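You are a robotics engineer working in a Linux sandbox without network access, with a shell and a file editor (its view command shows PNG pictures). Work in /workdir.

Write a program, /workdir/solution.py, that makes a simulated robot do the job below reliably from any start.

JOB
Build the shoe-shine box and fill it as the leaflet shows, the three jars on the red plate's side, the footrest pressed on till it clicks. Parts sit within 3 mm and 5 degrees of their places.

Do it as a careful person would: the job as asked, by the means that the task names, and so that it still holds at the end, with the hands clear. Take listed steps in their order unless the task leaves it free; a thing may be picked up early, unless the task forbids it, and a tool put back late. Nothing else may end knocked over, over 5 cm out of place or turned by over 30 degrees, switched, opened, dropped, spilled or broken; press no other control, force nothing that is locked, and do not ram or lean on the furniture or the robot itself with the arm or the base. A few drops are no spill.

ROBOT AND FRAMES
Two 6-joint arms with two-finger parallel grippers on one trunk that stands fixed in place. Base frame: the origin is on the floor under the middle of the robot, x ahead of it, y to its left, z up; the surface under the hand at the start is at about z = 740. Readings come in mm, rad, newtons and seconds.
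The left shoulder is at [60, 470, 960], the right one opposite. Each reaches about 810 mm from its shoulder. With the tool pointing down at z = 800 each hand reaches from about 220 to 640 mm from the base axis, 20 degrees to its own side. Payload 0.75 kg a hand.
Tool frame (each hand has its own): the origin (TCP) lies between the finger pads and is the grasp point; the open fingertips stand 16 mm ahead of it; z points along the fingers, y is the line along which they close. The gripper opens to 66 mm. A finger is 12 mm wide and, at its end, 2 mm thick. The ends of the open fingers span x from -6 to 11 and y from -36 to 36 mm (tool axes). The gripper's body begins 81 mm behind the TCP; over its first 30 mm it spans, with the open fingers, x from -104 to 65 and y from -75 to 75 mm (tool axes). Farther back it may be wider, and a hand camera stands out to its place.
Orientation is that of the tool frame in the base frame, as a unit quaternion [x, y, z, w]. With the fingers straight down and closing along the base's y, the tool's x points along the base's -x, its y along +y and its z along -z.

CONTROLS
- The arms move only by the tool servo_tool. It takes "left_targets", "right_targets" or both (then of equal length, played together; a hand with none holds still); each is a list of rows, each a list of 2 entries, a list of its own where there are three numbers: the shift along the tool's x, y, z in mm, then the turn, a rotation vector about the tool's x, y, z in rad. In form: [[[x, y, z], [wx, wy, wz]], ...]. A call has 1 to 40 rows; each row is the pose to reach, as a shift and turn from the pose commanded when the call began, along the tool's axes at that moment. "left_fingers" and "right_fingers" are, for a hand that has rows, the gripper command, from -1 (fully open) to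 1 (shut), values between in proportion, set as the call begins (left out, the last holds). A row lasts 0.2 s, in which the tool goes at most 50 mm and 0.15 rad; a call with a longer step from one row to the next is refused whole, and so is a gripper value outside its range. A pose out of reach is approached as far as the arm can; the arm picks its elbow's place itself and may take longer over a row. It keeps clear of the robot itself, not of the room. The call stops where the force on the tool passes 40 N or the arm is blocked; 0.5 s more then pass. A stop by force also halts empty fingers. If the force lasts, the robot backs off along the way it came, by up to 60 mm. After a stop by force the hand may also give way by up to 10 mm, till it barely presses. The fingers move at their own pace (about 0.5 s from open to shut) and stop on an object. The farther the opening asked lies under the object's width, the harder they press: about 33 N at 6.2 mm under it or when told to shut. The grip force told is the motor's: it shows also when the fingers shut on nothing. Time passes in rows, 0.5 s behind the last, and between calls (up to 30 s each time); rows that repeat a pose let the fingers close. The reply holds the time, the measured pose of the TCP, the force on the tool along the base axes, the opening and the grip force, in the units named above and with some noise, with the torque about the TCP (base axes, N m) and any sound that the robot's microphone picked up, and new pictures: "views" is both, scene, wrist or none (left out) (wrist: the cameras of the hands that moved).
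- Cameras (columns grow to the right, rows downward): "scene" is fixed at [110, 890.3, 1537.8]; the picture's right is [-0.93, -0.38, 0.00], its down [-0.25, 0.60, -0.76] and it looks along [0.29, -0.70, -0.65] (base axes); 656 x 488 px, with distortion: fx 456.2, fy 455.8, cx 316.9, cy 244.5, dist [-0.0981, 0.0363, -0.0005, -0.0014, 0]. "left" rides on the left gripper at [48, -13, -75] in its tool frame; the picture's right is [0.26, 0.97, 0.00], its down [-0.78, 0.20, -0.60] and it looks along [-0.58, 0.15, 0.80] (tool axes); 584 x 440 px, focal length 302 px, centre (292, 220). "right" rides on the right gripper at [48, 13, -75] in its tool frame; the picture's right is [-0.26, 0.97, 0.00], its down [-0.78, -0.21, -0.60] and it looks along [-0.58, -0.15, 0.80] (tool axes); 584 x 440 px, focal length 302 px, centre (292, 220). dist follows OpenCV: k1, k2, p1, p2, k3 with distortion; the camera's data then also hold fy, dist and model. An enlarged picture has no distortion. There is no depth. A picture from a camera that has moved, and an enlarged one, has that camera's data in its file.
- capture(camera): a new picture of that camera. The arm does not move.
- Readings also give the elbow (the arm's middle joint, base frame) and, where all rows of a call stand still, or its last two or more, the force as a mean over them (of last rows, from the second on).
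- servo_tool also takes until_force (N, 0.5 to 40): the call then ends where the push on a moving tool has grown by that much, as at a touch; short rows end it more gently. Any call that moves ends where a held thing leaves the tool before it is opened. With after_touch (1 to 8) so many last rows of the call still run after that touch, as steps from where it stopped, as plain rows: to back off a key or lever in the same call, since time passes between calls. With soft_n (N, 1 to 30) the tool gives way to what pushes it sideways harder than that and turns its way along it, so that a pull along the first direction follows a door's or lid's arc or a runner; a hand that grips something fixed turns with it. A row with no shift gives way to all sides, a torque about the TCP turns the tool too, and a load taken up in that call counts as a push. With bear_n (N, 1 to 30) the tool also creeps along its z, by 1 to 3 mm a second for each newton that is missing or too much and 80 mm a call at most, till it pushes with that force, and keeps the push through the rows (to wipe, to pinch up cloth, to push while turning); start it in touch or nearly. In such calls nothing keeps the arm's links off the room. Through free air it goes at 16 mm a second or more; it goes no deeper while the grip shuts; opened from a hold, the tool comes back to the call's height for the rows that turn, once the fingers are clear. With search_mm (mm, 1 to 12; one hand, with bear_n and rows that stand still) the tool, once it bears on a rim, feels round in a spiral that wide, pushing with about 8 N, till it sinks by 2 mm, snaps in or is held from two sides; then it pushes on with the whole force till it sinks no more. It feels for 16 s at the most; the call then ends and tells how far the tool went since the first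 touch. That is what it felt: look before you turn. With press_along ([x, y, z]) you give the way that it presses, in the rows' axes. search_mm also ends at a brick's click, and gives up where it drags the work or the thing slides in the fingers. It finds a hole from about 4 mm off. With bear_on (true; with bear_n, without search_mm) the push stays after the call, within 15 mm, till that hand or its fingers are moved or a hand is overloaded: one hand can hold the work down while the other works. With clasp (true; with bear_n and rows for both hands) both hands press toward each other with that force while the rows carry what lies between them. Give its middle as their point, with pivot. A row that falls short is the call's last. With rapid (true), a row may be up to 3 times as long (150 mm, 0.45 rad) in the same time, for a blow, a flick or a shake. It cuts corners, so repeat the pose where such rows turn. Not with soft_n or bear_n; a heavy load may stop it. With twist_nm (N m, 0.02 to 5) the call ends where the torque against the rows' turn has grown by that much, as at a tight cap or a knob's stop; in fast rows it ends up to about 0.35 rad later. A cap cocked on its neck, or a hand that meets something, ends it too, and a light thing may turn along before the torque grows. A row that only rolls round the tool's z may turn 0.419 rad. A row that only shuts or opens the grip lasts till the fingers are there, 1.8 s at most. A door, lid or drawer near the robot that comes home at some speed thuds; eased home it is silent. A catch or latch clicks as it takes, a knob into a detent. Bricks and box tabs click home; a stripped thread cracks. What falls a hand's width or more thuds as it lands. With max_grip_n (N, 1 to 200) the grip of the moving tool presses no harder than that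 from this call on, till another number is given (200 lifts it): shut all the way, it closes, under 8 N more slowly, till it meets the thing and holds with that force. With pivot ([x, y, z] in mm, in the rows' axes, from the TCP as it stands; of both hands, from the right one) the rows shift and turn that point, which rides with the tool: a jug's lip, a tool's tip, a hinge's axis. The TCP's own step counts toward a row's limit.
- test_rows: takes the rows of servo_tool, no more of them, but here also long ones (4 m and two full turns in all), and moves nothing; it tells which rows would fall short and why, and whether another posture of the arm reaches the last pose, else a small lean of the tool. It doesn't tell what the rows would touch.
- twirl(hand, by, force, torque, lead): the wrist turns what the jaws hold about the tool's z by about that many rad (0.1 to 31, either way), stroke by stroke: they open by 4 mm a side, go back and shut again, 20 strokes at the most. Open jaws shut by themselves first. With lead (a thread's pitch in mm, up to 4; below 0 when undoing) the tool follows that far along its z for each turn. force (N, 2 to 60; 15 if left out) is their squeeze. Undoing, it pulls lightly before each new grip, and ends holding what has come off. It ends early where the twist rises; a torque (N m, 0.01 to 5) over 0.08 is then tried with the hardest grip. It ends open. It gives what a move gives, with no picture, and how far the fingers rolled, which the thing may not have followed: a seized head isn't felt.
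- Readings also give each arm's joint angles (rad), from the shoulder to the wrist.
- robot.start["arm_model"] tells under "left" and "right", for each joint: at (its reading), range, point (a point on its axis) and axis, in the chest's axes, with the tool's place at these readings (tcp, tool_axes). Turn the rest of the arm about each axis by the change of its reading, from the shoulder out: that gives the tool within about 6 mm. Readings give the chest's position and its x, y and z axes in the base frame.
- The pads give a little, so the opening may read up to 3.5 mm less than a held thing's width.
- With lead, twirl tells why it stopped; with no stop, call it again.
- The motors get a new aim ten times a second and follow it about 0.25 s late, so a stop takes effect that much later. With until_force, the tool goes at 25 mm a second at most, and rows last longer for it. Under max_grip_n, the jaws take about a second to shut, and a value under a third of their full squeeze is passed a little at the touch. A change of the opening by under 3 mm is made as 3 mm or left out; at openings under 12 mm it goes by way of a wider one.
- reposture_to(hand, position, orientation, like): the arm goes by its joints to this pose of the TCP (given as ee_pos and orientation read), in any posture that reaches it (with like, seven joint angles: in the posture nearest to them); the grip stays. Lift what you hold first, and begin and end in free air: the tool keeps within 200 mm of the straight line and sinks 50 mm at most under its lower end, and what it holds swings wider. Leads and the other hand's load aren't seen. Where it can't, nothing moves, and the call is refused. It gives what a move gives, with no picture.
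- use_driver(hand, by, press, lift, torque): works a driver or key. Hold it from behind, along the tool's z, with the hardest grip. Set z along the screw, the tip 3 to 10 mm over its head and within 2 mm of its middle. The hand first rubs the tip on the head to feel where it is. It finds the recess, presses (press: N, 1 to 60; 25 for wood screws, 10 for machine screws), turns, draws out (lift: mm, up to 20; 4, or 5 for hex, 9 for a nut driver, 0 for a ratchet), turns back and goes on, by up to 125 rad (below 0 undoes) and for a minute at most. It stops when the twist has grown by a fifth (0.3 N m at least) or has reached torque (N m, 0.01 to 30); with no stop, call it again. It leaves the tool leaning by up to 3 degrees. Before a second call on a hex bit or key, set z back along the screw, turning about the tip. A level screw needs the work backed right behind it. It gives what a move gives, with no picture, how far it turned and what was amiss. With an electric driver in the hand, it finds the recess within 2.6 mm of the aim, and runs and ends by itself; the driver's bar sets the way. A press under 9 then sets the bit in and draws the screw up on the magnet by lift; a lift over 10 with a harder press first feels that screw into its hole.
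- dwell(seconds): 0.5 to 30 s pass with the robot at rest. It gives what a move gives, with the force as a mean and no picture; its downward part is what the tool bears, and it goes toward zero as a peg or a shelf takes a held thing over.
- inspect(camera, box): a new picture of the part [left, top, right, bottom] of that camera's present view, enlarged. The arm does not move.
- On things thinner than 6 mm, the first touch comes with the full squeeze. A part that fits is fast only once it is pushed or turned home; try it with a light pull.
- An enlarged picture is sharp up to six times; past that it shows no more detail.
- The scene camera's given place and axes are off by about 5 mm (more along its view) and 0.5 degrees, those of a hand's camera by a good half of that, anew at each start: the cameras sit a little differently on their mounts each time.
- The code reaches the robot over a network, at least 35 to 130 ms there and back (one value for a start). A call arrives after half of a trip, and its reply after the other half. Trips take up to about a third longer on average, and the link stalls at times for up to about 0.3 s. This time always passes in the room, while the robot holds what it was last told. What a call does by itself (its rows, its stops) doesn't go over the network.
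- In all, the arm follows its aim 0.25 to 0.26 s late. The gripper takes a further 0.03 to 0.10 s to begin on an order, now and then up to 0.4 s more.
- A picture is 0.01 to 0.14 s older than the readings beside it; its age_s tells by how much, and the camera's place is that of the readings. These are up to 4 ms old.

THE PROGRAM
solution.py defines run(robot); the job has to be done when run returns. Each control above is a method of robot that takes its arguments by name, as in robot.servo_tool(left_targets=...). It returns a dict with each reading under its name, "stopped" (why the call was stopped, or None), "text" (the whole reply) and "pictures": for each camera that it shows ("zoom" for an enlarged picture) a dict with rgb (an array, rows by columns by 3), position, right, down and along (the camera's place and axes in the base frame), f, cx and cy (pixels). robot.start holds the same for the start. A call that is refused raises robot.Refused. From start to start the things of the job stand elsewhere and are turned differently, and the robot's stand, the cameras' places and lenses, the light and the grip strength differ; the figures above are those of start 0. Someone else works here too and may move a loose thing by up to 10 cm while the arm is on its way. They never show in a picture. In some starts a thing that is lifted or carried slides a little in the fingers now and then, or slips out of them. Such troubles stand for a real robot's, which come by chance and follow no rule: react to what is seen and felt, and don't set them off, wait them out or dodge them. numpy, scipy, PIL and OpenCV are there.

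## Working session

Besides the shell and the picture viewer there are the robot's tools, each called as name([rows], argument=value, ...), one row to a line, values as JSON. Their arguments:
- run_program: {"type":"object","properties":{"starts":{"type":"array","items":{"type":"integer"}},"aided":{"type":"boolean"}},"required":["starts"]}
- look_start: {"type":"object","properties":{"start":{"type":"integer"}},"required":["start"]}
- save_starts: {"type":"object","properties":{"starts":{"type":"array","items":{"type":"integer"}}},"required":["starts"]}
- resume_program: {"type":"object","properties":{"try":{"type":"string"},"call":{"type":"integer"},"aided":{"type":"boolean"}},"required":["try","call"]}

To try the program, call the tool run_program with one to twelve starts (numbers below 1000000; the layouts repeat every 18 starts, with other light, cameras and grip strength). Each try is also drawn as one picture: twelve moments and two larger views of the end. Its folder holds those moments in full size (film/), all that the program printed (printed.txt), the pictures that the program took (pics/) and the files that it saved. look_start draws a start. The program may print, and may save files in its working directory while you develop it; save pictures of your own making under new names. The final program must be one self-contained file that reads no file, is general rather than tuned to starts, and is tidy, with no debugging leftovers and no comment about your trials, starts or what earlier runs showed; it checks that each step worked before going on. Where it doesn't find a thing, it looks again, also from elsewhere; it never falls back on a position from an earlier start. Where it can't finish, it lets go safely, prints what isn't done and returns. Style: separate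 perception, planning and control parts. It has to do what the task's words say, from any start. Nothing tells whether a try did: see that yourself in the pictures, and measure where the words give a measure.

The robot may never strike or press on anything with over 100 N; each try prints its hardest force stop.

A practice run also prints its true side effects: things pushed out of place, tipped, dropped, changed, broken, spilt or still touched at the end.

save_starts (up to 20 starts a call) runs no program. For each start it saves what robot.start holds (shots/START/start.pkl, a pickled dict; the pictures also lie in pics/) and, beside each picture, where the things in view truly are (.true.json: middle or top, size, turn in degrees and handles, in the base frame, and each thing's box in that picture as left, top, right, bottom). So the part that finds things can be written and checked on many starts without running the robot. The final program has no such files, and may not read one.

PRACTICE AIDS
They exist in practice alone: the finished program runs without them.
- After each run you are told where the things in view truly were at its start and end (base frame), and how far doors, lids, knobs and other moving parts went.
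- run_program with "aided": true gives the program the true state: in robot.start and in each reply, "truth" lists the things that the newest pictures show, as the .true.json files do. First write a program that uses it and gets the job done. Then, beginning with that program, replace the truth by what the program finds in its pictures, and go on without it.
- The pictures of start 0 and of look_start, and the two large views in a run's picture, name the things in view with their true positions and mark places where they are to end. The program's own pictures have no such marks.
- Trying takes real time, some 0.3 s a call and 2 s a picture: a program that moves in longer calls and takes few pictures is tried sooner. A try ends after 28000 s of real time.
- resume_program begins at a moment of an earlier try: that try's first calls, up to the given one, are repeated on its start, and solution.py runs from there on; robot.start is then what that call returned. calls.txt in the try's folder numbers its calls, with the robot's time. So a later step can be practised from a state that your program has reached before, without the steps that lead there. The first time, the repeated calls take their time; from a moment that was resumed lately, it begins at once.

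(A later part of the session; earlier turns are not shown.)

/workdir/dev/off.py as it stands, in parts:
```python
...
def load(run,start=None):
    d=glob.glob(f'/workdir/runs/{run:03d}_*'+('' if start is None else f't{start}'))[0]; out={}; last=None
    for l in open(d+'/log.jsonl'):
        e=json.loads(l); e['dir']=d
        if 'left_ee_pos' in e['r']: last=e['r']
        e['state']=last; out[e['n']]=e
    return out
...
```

```bash
cd /workdir; cat src/j_control.py src/k_moves.py
```

```text
# ======================================================================================
# Control: the arms
# ======================================================================================

class Setback(Exception):
    """A step did not work; it may work when it is tried again."""


class Lost(Setback):
    """A thing is not where it was taken to be."""

    def __init__(self, body):
        super().__init__(f"the {body.kind.name} is not where it was")
        self.body = body


class Arm:
    """One arm, steered by its joints so that their sag and friction can be allowed for."""

    STEP, TURN = 45.0, 0.14

    def __init__(self, rig, side):
        self.rig, self.side = rig, side
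        self.tool = Linkage(side)
        self.camera = Camera(CAMERA_MOUNT[side], self.tool)
        self.fingers = {sign: Body(FINGER[sign], parent=self.tool) for sign in (-1, 1)}
        self.links = {1: Body(UPPER_LINK), 2: Body(LOWER_LINK)}
        self.bodies = [*self.fingers.values(), Body(PALM, parent=self.tool), *self.links.values()]
        rig.belief.add(self.tool, Linkage.SPREAD)
        rig.belief.add(self.camera, spread(2.3, 2.3, 2.3, 0.18, 0.18, 0.18))
        self.aim, self.command, self.reply, self.heading = None, None, None, np.ones(6)
        self.trim = {1: np.zeros(6), -1: np.zeros(6)}
        self.gap, self.force, self.held, self.hold_gap = FULL_GAP, np.zeros(3), None, 0.0

    @property
    def q(self):
        return self.tool.q

    def note(self, reply):
        side = self.side
        q = np.delete(reply[side + "_joint angles"], 2)
        T = pose(Rotation.from_quat(reply[side + "_orientation"]).as_matrix(), reply[side + "_ee_pos"])
        weight = 1 / vec(0.12, 0.12, 0.12, 1e-3, 1e-3, 1e-3)
        J = adjoint(inverse(T)) @ joint_motions(side, q) * weight[:, None]
        miss = untwist(inverse(tool_pose(side, q)) @ T) * weight
        self.tool.note(q + np.linalg.solve(J.T @ J + np.eye(6) / 4e-4 ** 2, J.T @ miss), self.rig.belief)
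        self.gap, self.force = reply[side + "_finger_gap"], vec(*reply[side + "_ft_force"])
        for sign, finger in self.fingers.items():
            finger.T = shift(y=sign * self.gap / 2)
        frames = joint_frames(side, self.q + self.tool.offsets(self.q))
        for k, link in self.links.items():
            link.T = frames[k]

    def lag(self, q, heading):
        """How far each joint's aim has to lead it while it moves that way."""
        load = weight_torques(q)[1]
        middle = vec(0, -3.8 - 3 * load, -6.5, 0, -0.9, 0)
        half = vec(2.5, 10.8 + 1.3 * load, 6.5, 2.6, 3.4, 2.0)
        return 1e-3 * (middle + heading * half) + ((1 + heading) * self.trim[1] + (1 - heading) * self.trim[-1]) / 2

    def take_over(self):
        """Sets the robot's aim anew, after it has dropped the last one."""
        self.aim = self.q + self.lag(self.q, 0 * self.heading)
        T = tool_pose(self.side, self.aim)
        self.command = pose(T[:3, :3], T[:3, 3].round(1))
        try:
            self.rig.call("reposture_to", hand=self.side, position=self.command[:3, 3].tolist(),
                          orientation=Rotation.from_matrix(T[:3, :3]).as_quat().tolist(),
                          like=np.insert(self.aim, 2, 0).tolist())
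        except self.rig.robot.Refused:
            self.aim = self.q.copy()
            self.command = tool_pose(self.side, self.q)

    def send(self, aims, hold=1, **options):
        """Plays joint aims as rows; tells whether the arm went through all of them."""
        rows, last = [], self.aim
        for aim in aims:
            way = tool_pose(self.side, np.linspace(last, aim, 9))
            steps = np.array([untwist(T) for T in inverse(way[:-1]) @ way[1:]])
            count = int(8 * max(norm(steps[:, :3], 1).max() / self.STEP, norm(steps[:, 3:], 1).max() / self.TURN)) + 1
            rows += list(np.linspace(last, aim, count + 1)[1:])
            last = aim
        rows += [last] * hold
        for first in range(0, len(rows), 40):
            batch = np.array(rows[first:first + 40])
            steps = np.array([untwist(T) for T in inverse(self.command) @ tool_pose(self.side, batch)])
            steps = np.c_[steps[:, :3].round(1), steps[:, 3:].round(4)]
            options[self.side + "_targets"] = steps.reshape(-1, 2, 3).tolist()
            self.reply = self.rig.call("servo_tool", **options)
            self.aim, self.command = batch[-1], self.command @ twist(steps[-1])
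            cut_short = self.reply["stopped"] or any("out of reach" in key for key in self.reply)
            if cut_short:
                self.take_over()
            if self.held is not None and self.gap < 0.4 * self.hold_gap:
                raise Lost(self.held)
            if cut_short:
                return False
        return True

    def follow(self, path, free=True, hold=1, **options):
        """Moves through postures. After a `free` move, one that touched nothing, it learns the lags."""
        if self.aim is None:
            self.take_over()
        start, aims = self.q, []
        turning, aim = start.copy(), self.aim.copy()
        for q in path:
            moves = (q - turning) * self.heading
            reverses = moves < -3e-4
            self.heading = np.where(reverses, -self.heading, self.heading)
            if reverses.any():
                aims.append(np.where(reverses, turning + 0.7 * self.lag(turning, self.heading)
                                     + 0.3 * self.lag(turning, 0 * self.heading), aim))
            active = np.abs(moves) > 3e-4
            turning = np.where(active, q, turning)
            aim = np.where(active, q + self.lag(q, self.heading), aim)
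            aims.append(aim)
        if not self.send(aims, hold, **options):
            return False
        if free:
            miss = (self.aim - self.q - self.lag(self.q, self.heading)).clip(-0.008, 0.008)
            gain = np.where(np.abs(self.q - start) > 1.5e-3, 0.3, 0.0)
            for way, trim in self.trim.items():
                trim += miss * gain * np.where(self.heading == way, 1.0, 0.2)
        return True

    def glide(self, *poses, step=8.0, **options):
        """Moves the tool in straight lines through some poses."""
        path, last = [], self.tool.T
        for T in poses:
            way = untwist(inverse(last) @ T)
            count = int(max(norm(way[:3]), 100 * norm(way[3:])) / step) + 1
            path += [last @ twist(way * share) for share in np.arange(1, count + 1) / count]
            last = T
        return self.follow(self.tool.readings_for(np.array(path)), **options)

    def strive(self, T):
        """Moves the aim on by most of what the tool lacks of a pose, so that its push builds up."""
        self.send([self.aim + 0.7 * (self.tool.readings_for(T) - self.q)])

    def relax(self):
        """Takes the aim back to where the arm is, so that it presses on nothing."""
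        self.send([self.q + self.lag(self.q, 0 * self.heading)])

    def grip(self, gap):
        """Sets the opening; at 0 the fingers shut with their full force."""
        if self.aim is None:
            self.take_over()
        if gap == 0 or abs(gap - self.gap) > 1:
            self.send([self.aim], hold=2, **{self.side + "_fingers": round(1 - 2 * gap / FULL_GAP, 3)})


class Rig:
    """The robot: its two arms and their cameras."""

    def __init__(self, robot):
        self.robot, self.belief = robot, Belief()
        self.arms = [Arm(self, side) for side in SIDES]
        self.note(robot.start)

    def note(self, reply):
        if "left_ee_pos" in reply:
            for arm in self.arms:
                arm.note(reply)

    def call(self, control, **arguments):
        reply = getattr(self.robot, control)(**arguments)
        self.note(reply)
        return reply

    def other(self, arm):
        return self.arms[arm is self.arms[0]]

    def picture(self, arm, box=None):
        """A picture from a hand's camera, or an enlarged one of the part `box` of its view."""
        if box is None:
            data = self.call("capture", camera=arm.side)["pictures"][arm.side]
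        else:
            data = self.call("inspect", camera=arm.side, box=box)["pictures"]["zoom"]
        return Picture(data, arm.camera, [*arm.fingers.values(), *self.other(arm).bodies])


# ======================================================================================
# Control: going, looking, taking and handing over
# ======================================================================================

SURVEY = {
    "left": ((400, 100, 1020, -25, -10), (400, 130, 950, -40, 15), (300, 100, 1020, -25, -10), (400, 100, 960, 0, -25),
             (500, 220, 1020, -75, -10), (350, 340, 1020, -25, -25), (400, 520, 1020, -25, -25),
             (400, 520, 960, 0, -25), (550, 400, 960, 75, -25), (400, 340, 1020, 0, -25), (330, 200, 980, 5, 30)),
    "right": ((350, -80, 1020, 0, -10), (400, -60, 950, 40, 15), (300, -80, 1020, 25, -10), (500, -130, 980, 75, 5),
              (350, -260, 1020, 25, -10), (300, -260, 1020, -10, -10), (450, -320, 1020, 0, -25),
              (550, -320, 1020, 75, -10), (600, -440, 960, 75, -10), (570, -500, 960, 40, -5),
              (350, -440, 960, 25, -25)),
}


class Mover:
    """Moves the arms about the scene and keeps the scene up to date with their cameras."""

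    def __init__(self, robot):
        self.rig = Rig(robot)
        self.belief, self.arms = self.rig.belief, self.rig.arms
        self.scene = Scene(self.belief)
        self.planner = Planner(self.rig, self.scene)

    def try_go(self, arm, posture):
        for margin in (14.0, 7.0):
            path = self.planner.route(arm, posture, margin)
            if path is not None:
                return arm.follow(path)
        return False

    def go(self, arm, T, alone=True):
        """Takes the tool to a pose, moving the other arm out of the way if need be."""
        other, posture = self.rig.other(arm), arm.tool.readings_for(T)
        ways = np.linspace(arm.q, posture, 12)
        if alone and other.held is None and Space(other.bodies, ()).arm(arm, ways).min() < 20:
            self.park(other)
        if not (self.try_go(arm, posture) or self.try_go(arm, posture)):
            raise Setback(f"the {arm.side} arm finds no way")

    def park(self, arm):
        posture = joints_for(arm.side, pose(FINGERS_DOWN, (330, -HANDED[arm.side] * 450, 1030)))
        if norm(arm.q - posture) > 0.1:
            self.try_go(arm, posture)

    def slack(self, body):
        """The covariance of a move that a body may have made since it was last seen."""
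        if body is self.scene.floor:
            return leeway(4, 4, 0.1, 0.05, 0.05, 1.5)
        if body.parent is self.scene.floor:
            return leeway(1.5, 1.5, 1.5, 1.5, 1.5, 1.5)
        if body.parent is not None:
            return leeway(4, 1, 4, 2, 5, 2, at=inverse(body.T))
        return level_doubt(body.T, 6, 0.5, 0.5, 6)

    def look(self, arm, bodies, focus=None):
        """Takes a picture, enlarged round the points `focus` if given, and fits the bodies to it.

        Gives the picture and those of the bodies that it showed.
        """
        picture = self.rig.picture(arm, None if focus is None else View(arm.camera, []).frame(focus))
        return picture, [body for body in bodies
                         if self.scene.see(body, picture, slack=self.slack(body) if focus is None else None)]

    def watch(self, arm, subjects, focus, aside=()):
        """Brings an arm's camera to where it sees some bodies well; tells whether it got there."""
        if arm.held is None and arm.gap < FULL_GAP - 3:
            arm.grip(FULL_GAP)
        return any(self.try_go(arm, q) for q in self.planner.viewpoints(arm, subjects, focus, aside)[:3])

    def survey_pictures(self, arm):
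        """Pictures of the arm's side of the table; the floor in them tells the arm's errors."""
        self.park(self.rig.other(arm))
        arm.grip(FULL_GAP)
        pictures = []
        for x, y, z, heading, lean in SURVEY[arm.side]:
            if not self.try_go(arm, joints_for(arm.side, pose(tool_turn(heading * RAD, lean * RAD), (x, y, z)))):
                continue
            picture = self.rig.picture(arm)
            if not pictures:
                arm.camera.grey = table_tint([picture])
                picture.relight(arm.camera.grey)
                for finger in arm.fingers.values():
                    self.scene.see(finger, picture)
            if self.scene.floor is None:
                self.scene.find(FLOOR, 1, [picture], rests_of(FLOOR), least=0.45)
            else:
                self.scene.see(self.scene.floor, picture, 0.5)
            picture.keep(self.belief)
            pictures.append(picture)
        arm.camera.grey = table_tint(pictures)
        for picture in pictures:
            picture.relight(arm.camera.grey)
        return pictures

    def survey(self):
        pictures = [picture for arm in self.arms for picture in self.survey_pictures(arm)]
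        self.scene.find_missing(KIT, pictures)
        for picture in pictures:
            self.belief.remove(picture.camera)
        return pictures

    def pictures_round(self, place):
        """Pictures of the table round a place, from different sides."""
        pictures = []
        for arm in self.arms:
            postures = self.planner.overviews(arm, place) if arm.held is None else []
            if postures:
                self.park(self.rig.other(arm))
                arm.grip(FULL_GAP)
            for posture in postures:
                if self.try_go(arm, posture):
                    pictures.append(self.look(arm, [self.scene.floor])[0])
                    pictures[-1].keep(self.belief)
        return pictures

    def search(self, place):
        """Looks for what is missing, first round a place and then all over the table."""
        pictures = self.pictures_round(place)
        self.scene.review(pictures)
        self.scene.find_missing(NEEDED, pictures, (place[:2] - 170, place[:2] + 170), fallen=True)
        if self.scene.missing(NEEDED):
            pictures += [picture for arm in self.arms if arm.held is None for picture in self.survey_pictures(arm)]
            self.scene.find_missing(NEEDED, pictures, fallen=True)
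        for picture in pictures:
            self.belief.remove(picture.camera)
        return pictures

    def find_plate(self):
        """Looks at the floor's near side, and turns its frame so that the red plate is at -y."""
        floor = self.scene.floor
        if floor.world()[0, 1] < 0:
            self.belief.turn(floor, pose(rot_z(np.pi)))
        side = np.array([(x, -98, z) for x in np.linspace(-35, 35, 15) for z in (-5, -8, -11)])
        for arm, back in itertools.product(self.arms, (60, 30)):
            spot = apply(floor.world(), (0, -98, 0)) + (-back, -40 * HANDED[arm.side], 150)
            try:
                self.go(arm, pose(tool_turn(20 * RAD * HANDED[arm.side], 15 * RAD), spot))
            except Setback:
                continue
            self.look(arm, [floor])
            points = apply(floor.world(), side)
            picture, _ = self.look(arm, [], points)
            points = points[picture.shows(points, self.scene.things, floor)]
            if len(points) > 10:
                tints = picture.tint(picture.sample(picture.project(points[None])[0]))
                red, tan = (colour_share(colour, tints).mean() for colour in ("red", "tan"))
                if abs(red - tan) > 0.3:
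                    self.belief.turn(floor, pose(rot_z(np.pi * (tan > red))))
                    return
        raise Setback("the red plate cannot be made out")

    def reaches(self, arm, T):
        posture = arm.tool.readings_for(T)
        return joint_room(posture) > 0 and Space(self.planner.standing()).arm(arm, posture[None])[0] > 8

    def close_in(self, arm, body, grasp):
        """Brings the open fingers round a thing, looking at it again and again on the way."""
        arm.grip(grasp.opening)
        for back in (2.2 * BACK_OFF, BACK_OFF):
            stop = body.world() @ grasp.T @ shift(z=-back)
            if back > BACK_OFF and not self.reaches(arm, stop):
                continue
            self.go(arm, stop)
            picture, seen = self.look(arm, [body])
            if not seen and (back == BACK_OFF or in_sight(body, picture, self.scene.things)[1] > 0.3):
                raise Lost(body)
            if seen and norm((inverse(stop) @ body.world() @ grasp.T)[:2, 3]) > 12:
                raise Setback(f"the {body.kind.name} has moved")
        if len(body.kind.alike) > 1 and not self.scene.check_turn(body, picture):
            raise Setback(f"the {body.kind.name} is turned otherwise")
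        arm.glide(body.world() @ grasp.T @ shift(z=-BACK_OFF / 2))
        arm.glide(body.world() @ grasp.T, step=5)
        self.look(arm, [body])
        for _ in range(3):
            if norm((inverse(arm.tool.T) @ body.world() @ grasp.T)[:3, 3]) > 1.5:
                arm.glide(body.world() @ grasp.T)

    def take(self, arm, body, grasp):
        """Takes hold of a thing, which may be in the other hand."""
        self.close_in(arm, body, grasp)
        arm.grip(0)
        if abs(arm.gap - grasp.width + 1.5) > 5:
            self.withdraw(arm, grasp.opening)
            raise Lost(body)
        arm.hold_gap = arm.gap
        self.belief.attach(body, arm.tool)
        self.belief.loosen(body, leeway(0.7, 1.5, 0.7, 1.5, 1.5, 2.5, at=grasp.T))
        arm.held = body

    def check_hold(self, arm):
        """Makes sure that the thing is still in the hand, and how."""
        if not self.look(arm, [arm.held])[1]:
            raise Lost(arm.held)

    def pick(self, arm, body, grasp):
        self.take(arm, body, grasp)
        arm.glide(shift(z=40) @ arm.tool.T, free=False)
        self.check_hold(arm)

    def withdraw(self, arm, opening):
        arm.grip(min(opening, FULL_GAP))
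        arm.glide(arm.tool.T @ shift(z=-BACK_OFF), free=False)

    def let_go(self, arm, support):
        """Leaves the held thing on its support (None: the table) and draws the hand back."""
        body, arm.held = arm.held, None
        arm.relax()
        self.belief.attach(body, support)
        self.belief.loosen(body, leeway(0.7, 0.7, 0.5, 1, 1, 1))
        self.withdraw(arm, arm.gap + 14)

    def set_down(self, arm, place, rise):
        """Lowers the held thing until it rests at a pose given in the floor's frame."""
        body, floor = arm.held, self.scene.floor

        def tool_at(height):
            return shift(z=height) @ floor.world() @ place @ inverse(body.T)

        self.go(arm, tool_at(rise + 10))
        self.look(arm, [floor])
        self.check_hold(arm)
        arm.glide(tool_at(rise + 3), tool_at(6), step=5, free=False)
        for depth in (3, 6, 9):
            arm.glide(tool_at(-depth), step=3, free=False)
            height = (arm.tool.T - tool_at(0))[2, 3]
            if height > 2.5 - depth:
                break
        if height > 5:
            arm.glide(tool_at(rise + 10), free=False)
            raise Setback(f"the {body.kind.name} does not go down")

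    def hand_over(self, giver, grasp, meeting):
        body = giver.held
        self.go(giver, meeting)
        self.check_hold(giver)
        self.take(self.rig.other(giver), body, grasp)
        giver.held = None
        self.withdraw(giver, giver.gap + 14)
        self.check_hold(self.rig.other(giver))

    def move_aside(self, body, offset):
        """Takes a thing and sets it down again a little way off."""
        places, grasps = np.array([body.world(), shift(*offset) @ body.world()]), grasps_of(body.kind)
        space = Space(self.planner.standing(body))
        cost, arm, turn, k = min(((costs.min(), arm, *np.unravel_index(costs.argmin(), costs.shape)) for arm in self.arms
                                  for costs in [stop_costs(arm, places[:, None] @ pose(rot_z(body.kind.same)), grasps, 30, space).sum(0)
                                                + [g.cost for g in grasps]]), key=lambda option: option[0])
        if cost == np.inf:
            raise Setback(f"the {body.kind.name} cannot be moved aside")
        self.pick(arm, body, Grasp(pose(rot_z(body.kind.same[turn])) @ grasps[k].T, grasps[k].width))
        self.set_down(arm, inverse(self.scene.floor.world()) @ places[1], 20)
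        self.let_go(arm, None)

    def drag_floor(self, offset):
        """Draws the bare floor along with the shut fingertips in its two near holes."""
        floor, hooks = self.scene.floor, {}
        for arm in self.arms:
            hook = self.planner.hook(arm)
            arm.grip(FULL_GAP / 2)
            self.go(arm, shift(z=40) @ floor.world() @ hook, alone=False)
            self.look(arm, [floor])
            arm.grip(0)
            arm.glide(shift(z=12) @ floor.world() @ hook)
            for _ in range(5):
                arm.glide(floor.world() @ hook, step=3, free=False)
                if (arm.tool.T - floor.world() @ hook)[2, 3] < 3:
                    break
                arm.glide(shift(z=10) @ floor.world() @ hook, free=False)
            hooks[arm] = floor.world() @ hook
        length, way = norm(offset), unit(offset)
        for _ in range(int(length / 3) + 10):
            gone = min((arm.tool.T - hooks[arm])[:2, 3] @ way for arm in self.arms)
            say('drag', [(arm.tool.T - hooks[arm])[:3, 3] for arm in self.arms], [a.force for a in self.arms])
            if gone > length + 1:
                break
            for arm in self.arms:
                arm.strive(shift(*way * min(gone + 6, length + 5)) @ hooks[arm])
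        for arm in self.arms:
            arm.relax()
        self.belief.loosen(floor, leeway(3, 3, 0.1, 0.05, 0.05, 1.5))
        floor.put(shift(*np.mean([(arm.tool.T - hooks[arm])[:2, 3] for arm in self.arms], axis=0) - 2 * way) @ floor.T)
        for arm in self.arms:
            arm.glide(shift(z=70) @ arm.tool.T, free=False)
            arm.grip(FULL_GAP)
            if not self.look(arm, [floor])[1]:
                raise Lost(floor)
```

```bash
cd /workdir; cat src/l_fitting.py src/m_job.py dev/rec.py dev/x5.py dev/x6.py dev/x8.py dev/build.sh dev/show.py dev/off.py
```

```text
# ======================================================================================
# Control: fitting a part
# ======================================================================================

class Fitting:
    """Lowers a held part into its mates by light pecks, each from a hover that is well aimed.

    A board goes in one end ahead, and is kept away from the back of the groove that it is to enter.
    """

    HOVER, SEATED = 2.5, 1.6

    def __init__(self, mover, box, arm, goal):
        self.mover, self.box, self.arm, self.goal = mover, box, arm, goal
        self.body, self.other = arm.held, mover.rig.other(arm)
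        self.mates = list(dict.fromkeys(mate.body for mate in box.mates(goal)))
        self.involved = [box.scene.floor, *self.mates, self.body]
        board = goal.kind in BOARDS
        self.dip, self.spare, self.inside = (4.2, 2.0 if goal.mate is POST else 1.3, 1.5) if board else (0.0, 0.0, 4.0)
        self.lead = -1 if inverse(self.body.T)[0, 3] > 0 else 1
        self.aside, self.watched = np.zeros(3), False

    def depths(self):
        """How far each end of the part is down in its mate."""
        return self.goal.rise - self.box.misfit(self.goal, self.body)[:, 2]

    def tool_at(self, depth):
        """The tool's pose that holds the part's middle so far down in its mates."""
        x, y, skew = self.aside
        dip = self.lead * self.dip * ramp(depth, 20, 9)
        part = upright(x, y, self.goal.rise - depth, skew / max(self.goal.span, 20))
        return self.box.seat(self.goal) @ part @ pose(rot_y(dip / self.goal.span)) @ inverse(self.body.T)

    def off(self, depth):
        """How far the part's ends are from where they are to be at that depth."""
        back = inverse(self.box.seat(self.goal))
        return apply(back @ self.body.world(), self.goal.ends) - apply(back @ self.tool_at(depth) @ self.body.T, self.goal.ends)

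    def focus(self, end):
        return apply(self.box.seat(self.goal), self.goal.mouths[end] + vec((0, 0, -12), (0, 0, 15)))

    def watch(self):
        """Brings the other hand's camera to where it sees the two mouths."""
        last = self.tool_at(self.goal.rise)
        aside = [Body(b.kind, T @ b.T) for T in (last, last @ shift(z=-BACK_OFF)) for b in self.arm.bodies[:3]]
        self.watched = self.mover.watch(self.other, self.involved, np.r_[self.focus(0), self.focus(1)], aside)

    def look(self, closely=False):
        self.mover.belief.loosen(self.body, leeway(0.3, 0.1, 0.3, 0.2, 1.0, 0.2, at=inverse(self.body.T)))
        for mate in self.mates:
            self.mover.belief.loosen(mate, leeway(0.3, 0.3, 0.1, 0.3, 0.3, 0.3))
        self.mover.look(self.arm, self.involved)
        if self.watched:
            self.mover.look(self.other, self.involved)
            for end in (0, 1) if closely else ():
                self.mover.look(self.other, self.involved, self.focus(end))

    def approach(self):
        for mate in self.mates:
            self.mover.belief.add(mate, spread(0.7, 0.7, 0.2, 0.7, 0.7, 0.7))
        self.mover.go(self.arm, self.tool_at(-self.dip - 16))
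        self.mover.check_hold(self.arm)
        for height in (11, 6):
            self.arm.glide(self.tool_at(-self.dip - height), step=3)
        self.look()

    def hover(self, depth, ends, free):
        """Holds the part at a depth, with some of its ends well aimed."""
        for k in range(7):
            self.arm.glide(self.tool_at(depth), step=3, free=free)
            x, y, z = np.abs(self.off(depth)[ends]).max(0)
            say('   hover', self.off(depth).ravel().round(1))
            if max(x - self.spare / 3, y, z / 4) < 0.35 + 0.05 * k:
                break

    def press(self, depth):
        """Lowers the part to a depth, or pushes lightly if it doesn't get there."""
        for beyond in (0.0, 1.5, 3.0):
            self.arm.glide(self.tool_at(depth + beyond), step=3, free=False)
            if self.off(depth)[:, 2].mean() < 1.0:
                break

    def lower(self):
        """Works the part down to its seat; tells whether it got there."""
        rng, caught, stuck = np.random.default_rng(0), 0, False
        while caught < 14:
            before = self.depths()
            out = before < self.inside
            self.aside = rng.normal(size=3) * min(0.12 * caught, 0.7) * (stuck or out.any())
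            if out.all():
                self.aside[0] -= self.lead * self.spare
                ends = [self.lead > 0] if self.dip else [0, 1]
                self.hover(-self.HOVER - self.dip, np.int_(ends), True)
                self.press(self.inside + 2 - self.dip)
            elif out.any():
                self.lead = 1 if out[0] else -1
                self.aside[0] += self.lead * self.spare * 0.7
                self.hover(min(before.min(), 0) - self.HOVER + self.dip, out, False)
                self.press(self.inside + 2 + self.dip)
            else:
                if stuck:
                    self.hover(before.mean() - self.HOVER, [0, 1], False)
                self.press(min(before.mean() + (4 if stuck else 9), self.goal.rise + 1.5))
            say('   at', self.box.misfit(self.goal, self.body).ravel().round(1))
            self.look()
            depths = self.depths()
            say(self.goal.kind.name, self.box.misfit(self.goal, self.body).ravel().round(1), self.arm.force, 'hand', (untwist(self.body.T)/spread(1,1,1,1,1,1)).round(1))
            if depths.min() > self.goal.rise - self.SEATED:
                return True
            stuck = (depths < self.inside).sum() >= out.sum() if out.any() else depths.min() < before.min() + 2
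            caught += stuck
            if stuck and caught % 3 == 0:
                if not self.watched:
                    self.watch()
                self.look(closely=True)
        return False


# ======================================================================================
# The job
# ======================================================================================

class Builder(Mover):
    def __init__(self, robot):
        super().__init__(robot)
        self.box, self.transfer = Box(self.scene), None

    def choose(self, goals):
        """The cheapest start on one of some goals: its transfer, arm and grasp."""
        kinds = dict.fromkeys(goal.kind for goal in goals)
        for kind in kinds:
            transfers = [Transfer(self.planner, body, goal) for goal in goals if goal.kind is kind
                         for body in self.box.loose(kind)]
            options = [(*transfer.pickup(True), transfer) for transfer in transfers]
            for goal in goals:
                if min((option[0] for option in options), default=0) > REGRASP_COST:
                    options += [(*transfer.pickup(False), transfer) for transfer in transfers if transfer.goal is goal]
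                if any(option[0] < np.inf for option in options):
                    return min(options, key=lambda option: option[0])[1:]
        raise Setback(f"there is no way to take the {goals[0].kind.name}")

    def place(self, arm, goal, turn):
        body = arm.held
        if goal.kind.round:
            self.set_down(arm, goal.T @ turn, goal.rise)
        else:
            self.belief.turn(body, inverse(turn))
            fitting = Fitting(self, self.box, arm, goal)
            fitting.approach()
            if not fitting.lower():
                raise Setback(f"the {body.kind.name} does not go in")
        self.let_go(arm, self.scene.floor)
        goal.body = body
        self.look(arm, [self.scene.floor, body])

    def advance(self, goals):
        """Makes one move toward filling one of some goals."""
        arm = next((arm for arm in self.arms if arm.held is not None), None)
        if arm is None:
            arm, grasp, self.transfer = self.choose(goals)
            say('pick', self.transfer.body.kind.name, arm.side, untwist(grasp.T))
            return self.pick(arm, self.transfer.body, grasp)
        body, goal = arm.held, self.transfer.goal
        move, detail = Transfer(self.planner, body, goal).next_move(arm)
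        say(move)
        if move == "place":
            self.place(arm, goal, detail)
        elif move == "stage":
            self.set_down(arm, inverse(self.scene.floor.world()) @ detail, STAGE_RISE)
            self.let_go(arm, None)
        elif move == "hand over":
            self.hand_over(arm, *detail)
        else:
            raise Setback(f"there is no way on with the {body.kind.name}")

    def make_room(self):
        """Draws the floor nearer if some of the box would be out of reach."""
        offset, in_the_way = floor_move(self.arms, self.scene, self.box.goals)
        say('floor move', offset, len(in_the_way))
        if offset.any():
            for body in in_the_way:
                self.move_aside(body, offset)
            self.drag_floor(offset)

    def recover(self, setback):
        if isinstance(setback, Lost):
            body = setback.body
            place = body.world()[:3, 3]
            for arm in self.arms:
                if arm.held is body:
                    arm.held = None
            self.scene.forget(body)
            pictures = self.search(place)
            say('searched', self.scene.missing(NEEDED), [(b.kind.name, untwist(b.world())) for b in self.scene.things[-1:]])
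            dump((self, pictures), 'search%d.pkl' % REC.n)
        for arm in self.arms:
            if arm.held is not None:
                arm.glide(shift(z=60) @ arm.tool.T, free=False)

    def persist(self, action, done, tries):
        """Repeats an action, and gets over its setbacks, until something is done."""
        for _ in range(tries):
            try:
                action()
            except Setback as setback:
                say('SETBACK', setback)
                self.recover(setback)
            if done():
                return
        raise Setback("too many tries")


# ---- dev only: records calls and pictures, checkpoints
import json, time, pickle, os, sys, traceback
np.set_printoptions(suppress=True, linewidth=200, precision=2)
REC = None
class Recorder:
    def __init__(s, robot, first=0):
        global REC; REC = s
        s.r = robot; s.n = first; s.f = open('log.jsonl', 'w'); s.start = robot.start; s.Refused = robot.Refused; s.t = robot.start.get('t', 0)
        s.rec('start', {}, robot.start)
    def rec(s, name, kw, r):
        d = {k: v for k, v in r.items() if k not in ('pictures', 'arm_model')}; s.t = r.get('t', s.t)
        if name != 'start':
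          for c, p in r.get('pictures', {}).items():
            cv2.imwrite(f'p{s.n:04d}_{c}.png', p['rgb'][:, :, ::-1], [cv2.IMWRITE_PNG_COMPRESSION, 1])
        d['pics'] = {c: {k: v for k, v in p.items() if k != 'rgb'} for c, p in r.get('pictures', {}).items()}
        s.f.write(json.dumps(dict(n=s.n, call=name, kw=kw, r=d), default=lambda o: o.tolist()) + '\n'); s.f.flush()
        if r.get('stopped') or any('out of reach' in k or 'sound' in k or 'heard' in k for k in r):
            say('  !', name, r.get('stopped'), {k: str(v)[:90] for k, v in r.items() if 'out of reach' in k or 'sound' in k or 'heard' in k})
    def __getattr__(s, name):
        if name.startswith('__'): raise AttributeError(name)
        def f(**kw):
            try: r = getattr(s.r, name)(**kw)
            except s.Refused as e: say('  ! refused', name, str(e)[:200]); raise
            s.n += 1; s.rec(name, kw, r); return r
        return f
def say(*a):
    with open('say.txt', 'a') as f: print('[%d]' % REC.n, *a, file=f)
def _named():
    d = {id(v): k for k, v in globals().items() if isinstance(v, (type, Kind, Shape))}
    for k, v in list(globals().items()):
        if isinstance(v, Kind): d[id(v.shape)] = k + '.shape'
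    for g in (-1, 1): d[id(FINGER[g])] = 'FINGER[%d]' % g; d[id(FINGER[g].shape)] = 'FINGER[%d].shape' % g
    d[id(REC)] = 'REC'
    return d
def dump(obj, name):
    d = _named()
    class P(pickle.Pickler):
        def persistent_id(s, o): return d.get(id(o))
    with open(name, 'wb') as f: P(f).dump(obj)
def undump(name):
    class U(pickle.Unpickler):
        def persistent_load(s, k): return eval(k, globals())
    return U(open(name, 'rb')).load()
def checkpoint(obj, what=''):
    dump(obj, 'ck%04d.pkl' % REC.n); say('CHECKPOINT', what, 't=%.0f' % REC.t)
_see = Scene.see
def _logged_see(self, body, picture, least=0.45, slack=None):
    T0 = body.world().copy(); sd = np.sqrt(np.diag(self.belief.doubt(body, picture.camera))); got = []
    _M = Match.__init__
    def spy(m, *a, **k): _M(m, *a, **k); got.append(m)
    Match.__init__ = spy
    try: m = _see(self, body, picture, least, slack)
    finally: Match.__init__ = _M
    g = m or max(got, key=lambda g: g.support); d = untwist(inverse(T0) @ g.T)
    if g.count:
        with open('see.txt', 'a') as f: print('[%d]' % REC.n, body.kind.name, 'NO' if not m else 'OK' if m is got[0] else 'MOVED', '/'.join('%.2f' % g.support for g in got), 'n %d s %.1f' % (g.count, g.strain), d[:3].round(1), (d[3:] / RAD).round(1), 'sd', sd[:3].round(1), (sd[3:] / RAD).round(1), file=f)
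        with open('edges.pkl', 'ab') as f: pickle.dump((REC.n, body.kind.name, m is not None, np.vstack([np.c_[e.pixels, e.along] for e in g.edges]).astype(np.float32), g.fits.astype(np.float32)), f)
    return m
Scene.see = _logged_see

def resume(robot,ck):
    Recorder(robot,int(ck[-8:-4])); M=undump('/workdir/runs/'+ck)
    for a in M.arms: a.__dict__.setdefault('hold_gap',0)
    return M
def loop(M,last,room=False):
  try:
    if room: M.make_room(); checkpoint(M,'room')
    for step in M.box.steps[:last]:
        while todo:=[g for g in step if g.body is None]:
            M.persist(lambda: M.advance(todo),lambda: any(g.body for g in todo),12)
            g=M.transfer.goal; checkpoint(M,g.kind.name+str((untwist(inverse(g.T)@g.body.T)/spread(1,1,1,1,1,1)).round(1))+' cpu %.0f'%time.process_time())
    print('through')
  except Exception as e:
    checkpoint(M,'FAIL '+repr(e)); print(''.join(traceback.format_exc().splitlines(True)[-7:]))

def run(robot):
    if isinstance(robot,globals().get('Mock',int)): M=resume(robot,'scenes/%s_ck0000.pkl'%sys.argv[1])
    else:
        M=Builder(Recorder(robot)); M.survey(); say('missing',{k.name:n for k,n in M.scene.missing(KIT).items()})
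    M.find_plate(); checkpoint(M,'surveyed'); loop(M,int(os.environ.get('LAST',8)),True)

def run(robot):
    loop(resume(robot,open('/workdir/dev/ck.txt').read().split()[0]),int(open('/workdir/dev/ck.txt').read().split()[1]))
#!/bin/bash
# build.sh [dev files...]: solution.py = src/*.py + the dev files
cd /workdir; cat src/*.py "$@" > solution.py; python3 -m py_compile solution.py
# show.py RUN START scale cols n...   (pictures with the fitted edges) -> dev/v/a.png
import sys,glob,pickle,cv2,numpy as np
run,start,k,cols=int(sys.argv[1]),sys.argv[2],float(sys.argv[3]),int(sys.argv[4]); d=glob.glob(f'/workdir/runs/{run:03d}_*t{start}*')[0]; E=[]
try:
    f=open(d+'/edges.pkl','rb')
    while 1: E.append(pickle.load(f))
except (EOFError,FileNotFoundError): pass
ims=[]
for a in sys.argv[5:]:
    n=int(a.rstrip('r')); f=glob.glob(f'{d}/p{n:04d}_*.png')[0]; im=cv2.imread(f); s=k*584/im.shape[1]
    im=(255*(cv2.resize(im,None,fx=s,fy=s,interpolation=cv2.INTER_AREA if s<1 else cv2.INTER_CUBIC)/255.)**.65).astype(np.uint8)
    for m,name,ok,e,fit in E:
        if m==n and not a.endswith('r'):
            for (u,v,tx,ty),w in zip(e,fit):
                p,q=[tuple((((np.array([u,v])+g*1.2/s*np.array([tx,ty])+.5)*s-.5)*16).round().astype(int)) for g in(-1,1)]
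                cv2.line(im,p,q,((0,255,255) if ok else (255,255,0)) if w>.3 else (255,0,255),1,cv2.LINE_8,4)
    cv2.putText(im,f.split('/')[-1][1:-4],(3,14),0,.5,(255,255,255)); ims.append(im)
h=max(i.shape[0] for i in ims); w=max(i.shape[1] for i in ims); W=np.zeros((h*((len(ims)+cols-1)//cols),w*cols,3),np.uint8)
for j,i in enumerate(ims): W[h*(j//cols):h*(j//cols)+i.shape[0],w*(j%cols):w*(j%cols)+i.shape[1]]=i
cv2.imwrite('/workdir/dev/v/a.png',W)
# offline helpers on top of the real code
import glob,json,pickle,sys,time
exec(compile(''.join(open(f).read() for f in sorted(glob.glob('/workdir/src/*.py'))),'/tmp/all.py','exec'))
open('/tmp/all.py','w').write(''.join(open(f).read() for f in sorted(glob.glob('/workdir/src/*.py'))))
np.set_printoptions(suppress=True,linewidth=200,precision=2)
def load(run,start=None):
    d=glob.glob(f'/workdir/runs/{run:03d}_*'+('' if start is None else f't{start}'))[0]; out={}; last=None
    for l in open(d+'/log.jsonl'):
        e=json.loads(l); e['dir']=d
        if 'left_ee_pos' in e['r']: last=e['r']
        e['state']=last; out[e['n']]=e
    return out
def data(e):
    cam=list(e['r']['pics'])[0]; p=dict(e['r']['pics'][cam]); p['rgb']=cv2.imread(f"{e['dir']}/p{e['n']:04d}_{cam}.png")[:,:,::-1]; return p
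def draw(pic,bodies,blockers,k=1,text='',gain=1.3):
    im=(255*(pic.smooth.clip(0,255)/255.)**(1/gain)).astype(np.uint8)[:,:,::-1].copy()
    if k!=1: im=cv2.resize(im,None,fx=k,fy=k,interpolation=cv2.INTER_CUBIC)
    for b in bodies:
        E=Edges(pic,b,b.world(),blockers)
        if not len(E): continue
        o,c=E.nearest(2)
        for u,t,a,w in zip(E.pixels,E.along,o,c):
            p,q=[tuple((((u+s*1.2*t+.5)*k-.5)*16).round().astype(int)) for s in(-1,1)]
            cv2.line(im,p,q,(0,255,255) if abs(a)<1 and w>.3 else (255,0,255),1,cv2.LINE_8,4)
    cv2.putText(im,text,(3,14),0,0.5,(255,255,255)); return im
def sheet(ims,cols=3,name='a'):
    h=max(i.shape[0] for i in ims); w=max(i.shape[1] for i in ims); W=np.zeros((h*((len(ims)+cols-1)//cols),w*cols,3),np.uint8)
    for k,i in enumerate(ims): W[h*(k//cols):h*(k//cols)+i.shape[0],w*(k%cols):w*(k%cols)+i.shape[1]]=i
    cv2.imwrite(f'/workdir/dev/v/{name}.png',W)
def truth(start):
    seen={}
    for c in ['scene','left','right']:
        for t in json.load(open(f'/workdir/shots/{start%18}/pics/000_{c}.true.json'))['things']: seen[(t['name'],tuple(t['centre']))]=t
    return list(seen.values())
class Fake:
    Refused=Exception
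    def __init__(s,r): s.start=r
exec(open('/workdir/dev/rec.py').read().split('def checkpoint')[0])
```

```bash
cd /workdir; d=runs/025_start23*; ls -d $d; ls $d | grep -v '^p[0-9]' | head -40; grep -v 'hover\|   at' $d/say.txt | sed -n 1,60p | cut -c1-170; python3 -c "
import json;t=json.load(open('shots/5/pics/000_scene.true.json'));print(t.keys());print(t['things'][0]);print(t['things'][5]); print([x['name'] for x in t['things']])"
```

```text
runs/025_start23
calls.txt
ck0435.pkl
ck0478.pkl
ck0786.pkl
ck0829.pkl
ck0906.pkl
ck1821.pkl
ck1887.pkl
ck2103.pkl
edges.pkl
film
film.png
log.jsonl
pics
printed.txt
say.txt
search1965.pkl
search2033.pkl
search2103.pkl
see.txt
solution.py
[365] pick short panel left [18.    0.   33.    0.    3.14  0.  ]
[375] place
[384] short panel [-0.2  0.6 46.7 -0.3  0.8 49.8] [ 0.2 -1.   6. ] hand [  18.9    0.1   32.4   -0.2 -178.3    0.3]
[389] short panel [ 0.3  0.1 46.2  0.3  1.4 48.7] [-9.7  5.   3.1] hand [  19.9   -0.    31.6   -0.4 -175.9    0.2]
[393] short panel [ 1.3  1.  45.3  1.2  0.3 49.1] [0.  0.6 6.9] hand [  20.6    0.    31.    -0.  -174.1    0.1]
[404] short panel [-0.1  0.8 44.9 -0.2 -0.3 48.4] [-1.9 -0.8  4.8] hand [  21.3    0.1   30.3    0.3 -171.5   -0.1]
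[409] short panel [ 1.   0.5 43.1  0.7 -1.6 51. ] [-0.1  0.6  2.1] hand [  21.5    0.1   30.3    0.3 -171.3   -0. ]
[413] short panel [-0.9  0.8 34.1 -1.2  0.2 42.5] [ 1.6 -1.6  2.8] hand [  21.4    0.1   30.4    0.3 -171.4   -0. ]
[416] short panel [-0.4  0.8 28.2 -0.4  1.  30.8] [ 7.7 -3.1 -3. ] hand [  21.3    0.1   30.5    0.2 -171.4   -0. ]
[419] short panel [-0.1  1.4 20.5 -0.1  0.2 20.5] [ 0.7 -1.1  2.1] hand [  21.3    0.1   30.5    0.2 -171.4   -0. ]
[422] short panel [ 1.5  1.1 12.5  1.5  2.3 11.8] [ 1.7 -2.4  4.6] hand [  21.3    0.1   30.3    0.2 -171.3   -0. ]
[426] short panel [-0.2  2.   1.9 -0.3 -0.6  2.2] [-11.3   2.9   3.2] hand [  21.3    0.1   30.3    0.3 -171.2    0. ]
[431] short panel [ 0.4  2.   0.2  0.4  0.3 -0.3] [-6.   2.  14.5] hand [  21.2    0.2   30.2    1.  -171.3   -0.1]
[435] CHECKPOINT short panel[-4.8  2.3 -0.   2.7  0.1  0.7] cpu 7 t=650
[435] pick short panel left [-18.     0.    33.     0.     2.88   0.  ]
[445] place
[458] short panel [-1.7  1.  50.9 -2.   0.6 41.8] [-3.3  3.5  1.9] hand [  -8.9    0.1   36.6    0.  -164.9    0.3]
[463] short panel [ 1.3  0.9 38.9  1.1  0.7 30.4] [ 11.6 -13.8  -2.1] hand [  -8.7    0.1   36.7    0.2 -164.4    0.2]
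[465] short panel [ 1.  -0.5 24.   1.   0.9 24. ] [ 11.  -14.   -2.5] hand [  -8.7    0.1   36.7    0.2 -164.4    0.1]
[467] short panel [ 0.8  0.2 15.8  0.8  0.7 15.6] [-3.4  5.6  2.5] hand [  -8.7    0.1   36.7    0.1 -164.4    0.2]
[470] short panel [ 0.3 -0.1  6.7  0.3 -0.2  7.8] [ 2.5 -2.3  3.7] hand [  -8.6    0.1   36.7    0.1 -164.5    0.2]
[474] short panel [ 1.  -0.1 -0.3  1.  -0.3  0.4] [ 5.3 -8.  12. ] hand [  -8.7    0.2   36.6   -0.3 -164.5    0.5]
[478] CHECKPOINT short panel[ 3.8  1.8  1.1  2.5 -0.2  0.2] cpu 9 t=707
[478] pick divider left [20.    0.   33.    0.    3.14  0.  ]
[489] place
[504] divider [ 0.7 -0.8 42.1  0.5 -1.  50.2] [ 1.9 -1.3  3. ] hand [ 17.2   0.2  36.4  -0.4 178.3   1. ]
[508] divider [-2.9 -0.8 42.9 -3.  -0.9 37.5] [-2.2  1.7  3.2] hand [  20.     0.3   34.     0.6 -176.3   -0.3]
[512] divider [-2.1 -0.9 42.2 -3.4 -0.6 22.5] [-7.8  6.3  2.3] hand [  22.1    0.2   31.7    0.3 -167.6   -0.6]
[519] divider [-2.4 -1.1 43.9 -4.4 -0.5 19.2] [-7.6  6.3  2.7] hand [  25.1    0.3   27.4    0.1 -158.    -0.3]
[527] divider [-0.8 -0.4 27.8 -0.8 -0.2 28.7] [-6.7  5.3  3.1] hand [  25.1    0.3   27.4    0.1 -158.    -0.3]
[531] divider [ 1.5 -0.6 18.7  1.5 -0.6 19.8] [ 2.7 -0.7  5.6] hand [  25.1    0.3   27.4    0.1 -158.    -0.3]
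[535] divider [ 2.3 -1.2 14.1  2.3 -0.8 15.9] [-2.4  3.4 15.9] hand [  25.1    0.3   27.4    0.1 -158.    -0.3]
[539] divider [ 2.6 -1.4 13.7  2.5 -1.2 16. ] [-5.6  4.7 18.5] hand [  25.1    0.3   27.4    0.1 -158.    -0.3]
[556] divider [ 0.5 -2.1 15.2  0.5 -0.2 15.7] [-4.4  3.3 13. ] hand [  25.1    0.3   27.4    0.1 -158.    -0.3]
[565] divider [ 0.5 -1.9 14.9  0.5 -0.2 16. ] [-5.3  4.  13.9] hand [  25.1    0.3   27.4    0.1 -158.    -0.3]
[577] divider [ 0.5 -0.8 14.8  0.5  0.  15.7] [-5.1  3.3 12.1] hand [  25.1    0.3   27.4    0.1 -158.    -0.3]
[591] divider [ 0.8 -0.7 15.2  0.8  0.2 15.8] [-6.2  2.7 13.3] hand [  25.1    0.3   27.4    0.1 -158.    -0.3]
[600] divider [ 0.4 -0.7 14.6  0.4  0.7 15.6] [-2.9  2.2 12. ] hand [  25.1    0.3   27.4    0.1 -158.    -0.3]
[612] divider [ 1.8 -3.7 14.7  1.8 -0.4 15.5] [-4.8  2.  15.1] hand [  25.1    0.3   27.4    0.1 -158.    -0.3]
[627] divider [-2.2 -0.1 36.5 -6.2  2.   2.1] [-5.9  3.6 14.5] hand [  28.5    2.3   21.5    1.5 -144.3    4.7]
[636] divider [-2.8  1.  36.  -5.3  0.4  8.7] [-11.7  10.7  14. ] hand [  31.2    2.1   16.4    2.2 -133.2    3.9]
[648] divider [-2.4 -0.4 45.1 -6.2 -1.2 11.8] [-10.4   8.8  12.1] hand [  28.9    0.6    7.8    0.8 -120.     1.4]
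[663] divider [ 2.3 -1.8 42.7  1.9 -0.1 31. ] [-1.9  0.5  3.8] hand [  29.3    0.3    7.     0.2 -118.5    0.3]
[668] divider [ 2.5 -3.  33.6  2.5  0.3 34.8] [-3.5  4.5 13.6] hand [  29.3    0.2    6.9   -0.1 -118.4    0.4]
[673] divider [ 2.2 -4.  34.3  2.2 -0.1 35.6] [-6.3  6.6 20.4] hand [  29.3    0.1    6.5   -0.7 -118.     0.9]
[685] divider [ 1.8 -1.7 34.5  1.7  0.3 34.3] [-5.   7.9 15.4] hand [  29.3    0.2    6.6   -0.2 -118.3    0.6]
[685] SETBACK the divider does not go in
[686] hand over
[702] stage
[713] pick divider left [20.    0.   33.    0.    3.14  0.  ]
[723] place
[735] divider [ 1.4 -0.9 46.9  1.4 -0.  47. ] [ 1.  -0.7  5.6] hand [ 21.1   0.2  33.  179.7  -0.1  -4.2]
[743] divider [-0.3  0.6 45.1 -0.3 -0.3 46.2] [-3.   0.5  3.3] hand [  21.8    0.1   32.3 -179.6   -0.3    9.6]
[753] divider [ 1.4 -0.3 47.6  1.4  0.3 46.5] [ 1.1 -0.8  5.1] hand [  23.     0.1   31.1 -179.4    0.    13.6]
[764] divider [-2.3  1.  46.8 -2.4  0.4 41. ] [-3.1  2.2  0.7] hand [  24.1    0.1   30.  -179.1   -0.2   17.7]
[770] divider [ 0.2 -0.5 41.7  0.  -0.3 33.4] [ 1.1 -0.6  2.1] hand [  24.     0.1   30.1 -179.1   -0.    17.7]
[773] divider [ 0.3 -0.3 28.8  0.3  0.1 26.5] [10.4 -6.4 -2.5] hand [ 23.9   0.1  30.1 179.1  -0.  -17.7]
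[776] divider [ 0.1  0.1 17.7  0.1  0.5 17.9] [-0.1 -0.4  2. ] hand [  24.     0.1   30.  -179.1   -0.    17.7]
[779] divider [-0.5  0.2  8.8 -0.5  0.5  8.6] [-0.5  0.   3.4] hand [ 23.9   0.1  30.2 179.1  -0.  -17.6]
[782] divider [-0.4  0.1  0.4 -0.4  0.5  0.3] [-1.3  0.5  6.4] hand [ 23.8   0.1  30.4 179.1  -0.  -17.7]
dict_keys(['time_s', 'things'])
{'name': 'box floor', 'centre': [476.0, 136.0, 750.0], 'size': [290.0, 197.0, 20.0], 'yaw': -88.0, 'tilt': 0, 'foot_top_z': [740.0, 760.0], 'box': [208, 189, 349, 278]}
{'name': 'long green panel', 'centre': [487.0, 490.0, 769.0], 'size': [233.0, 10.0, 46.0], 'yaw': 0.0, 'tilt': 0, 'foot_top_z': [746.0, 792.0], 'box': [120, 285, 186, 369]}
['box floor', 'long green panel', 'short green panel', 'slotted divider', 'brown rail', 'long green panel', 'short green panel', 'slotted divider', 'brown rail', 'handle board', 'corner post', 'corner post', 'corner post', 'corner post', 'black cream jar', 'brown cream jar']
```

```bash
cd /workdir; d=runs/025_start23; ls $d/p0[3-5]*.png | xargs -n1 basename | tr '\n' ' ' | cut -c1-900; python3 dev/show.py 25 23 1 3 384r 389r 431r 504r 542r 543r 735r 764r 782r
```

```text
p0367_left.png p0369_left.png p0372_left.png p0375_left.png p0377_left.png p0380_left.png p0384_left.png p0389_left.png p0393_left.png p0395_left.png p0396_right.png p0397_zoom.png p0398_zoom.png p0403_left.png p0404_right.png p0408_left.png p0409_right.png p0412_left.png p0413_right.png p0415_left.png p0416_right.png p0418_left.png p0419_right.png p0421_left.png p0422_right.png p0425_left.png p0426_right.png p0430_left.png p0431_right.png p0435_left.png p0437_left.png p0439_left.png p0442_left.png p0445_left.png p0448_left.png p0451_left.png p0458_left.png p0463_left.png p0465_left.png p0467_left.png p0470_left.png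 p0474_left.png p0478_left.png p0481_left.png p0483_left.png p0486_left.png p0489_left.png p0491_left.png p0494_left.png p0504_left.png p0508_left.png p0512_left.png p0519_left.png p0527_left.png p0531_left.png p0535_left.png p0539_left.png p0541_left.png p0542_right.png p0543
```

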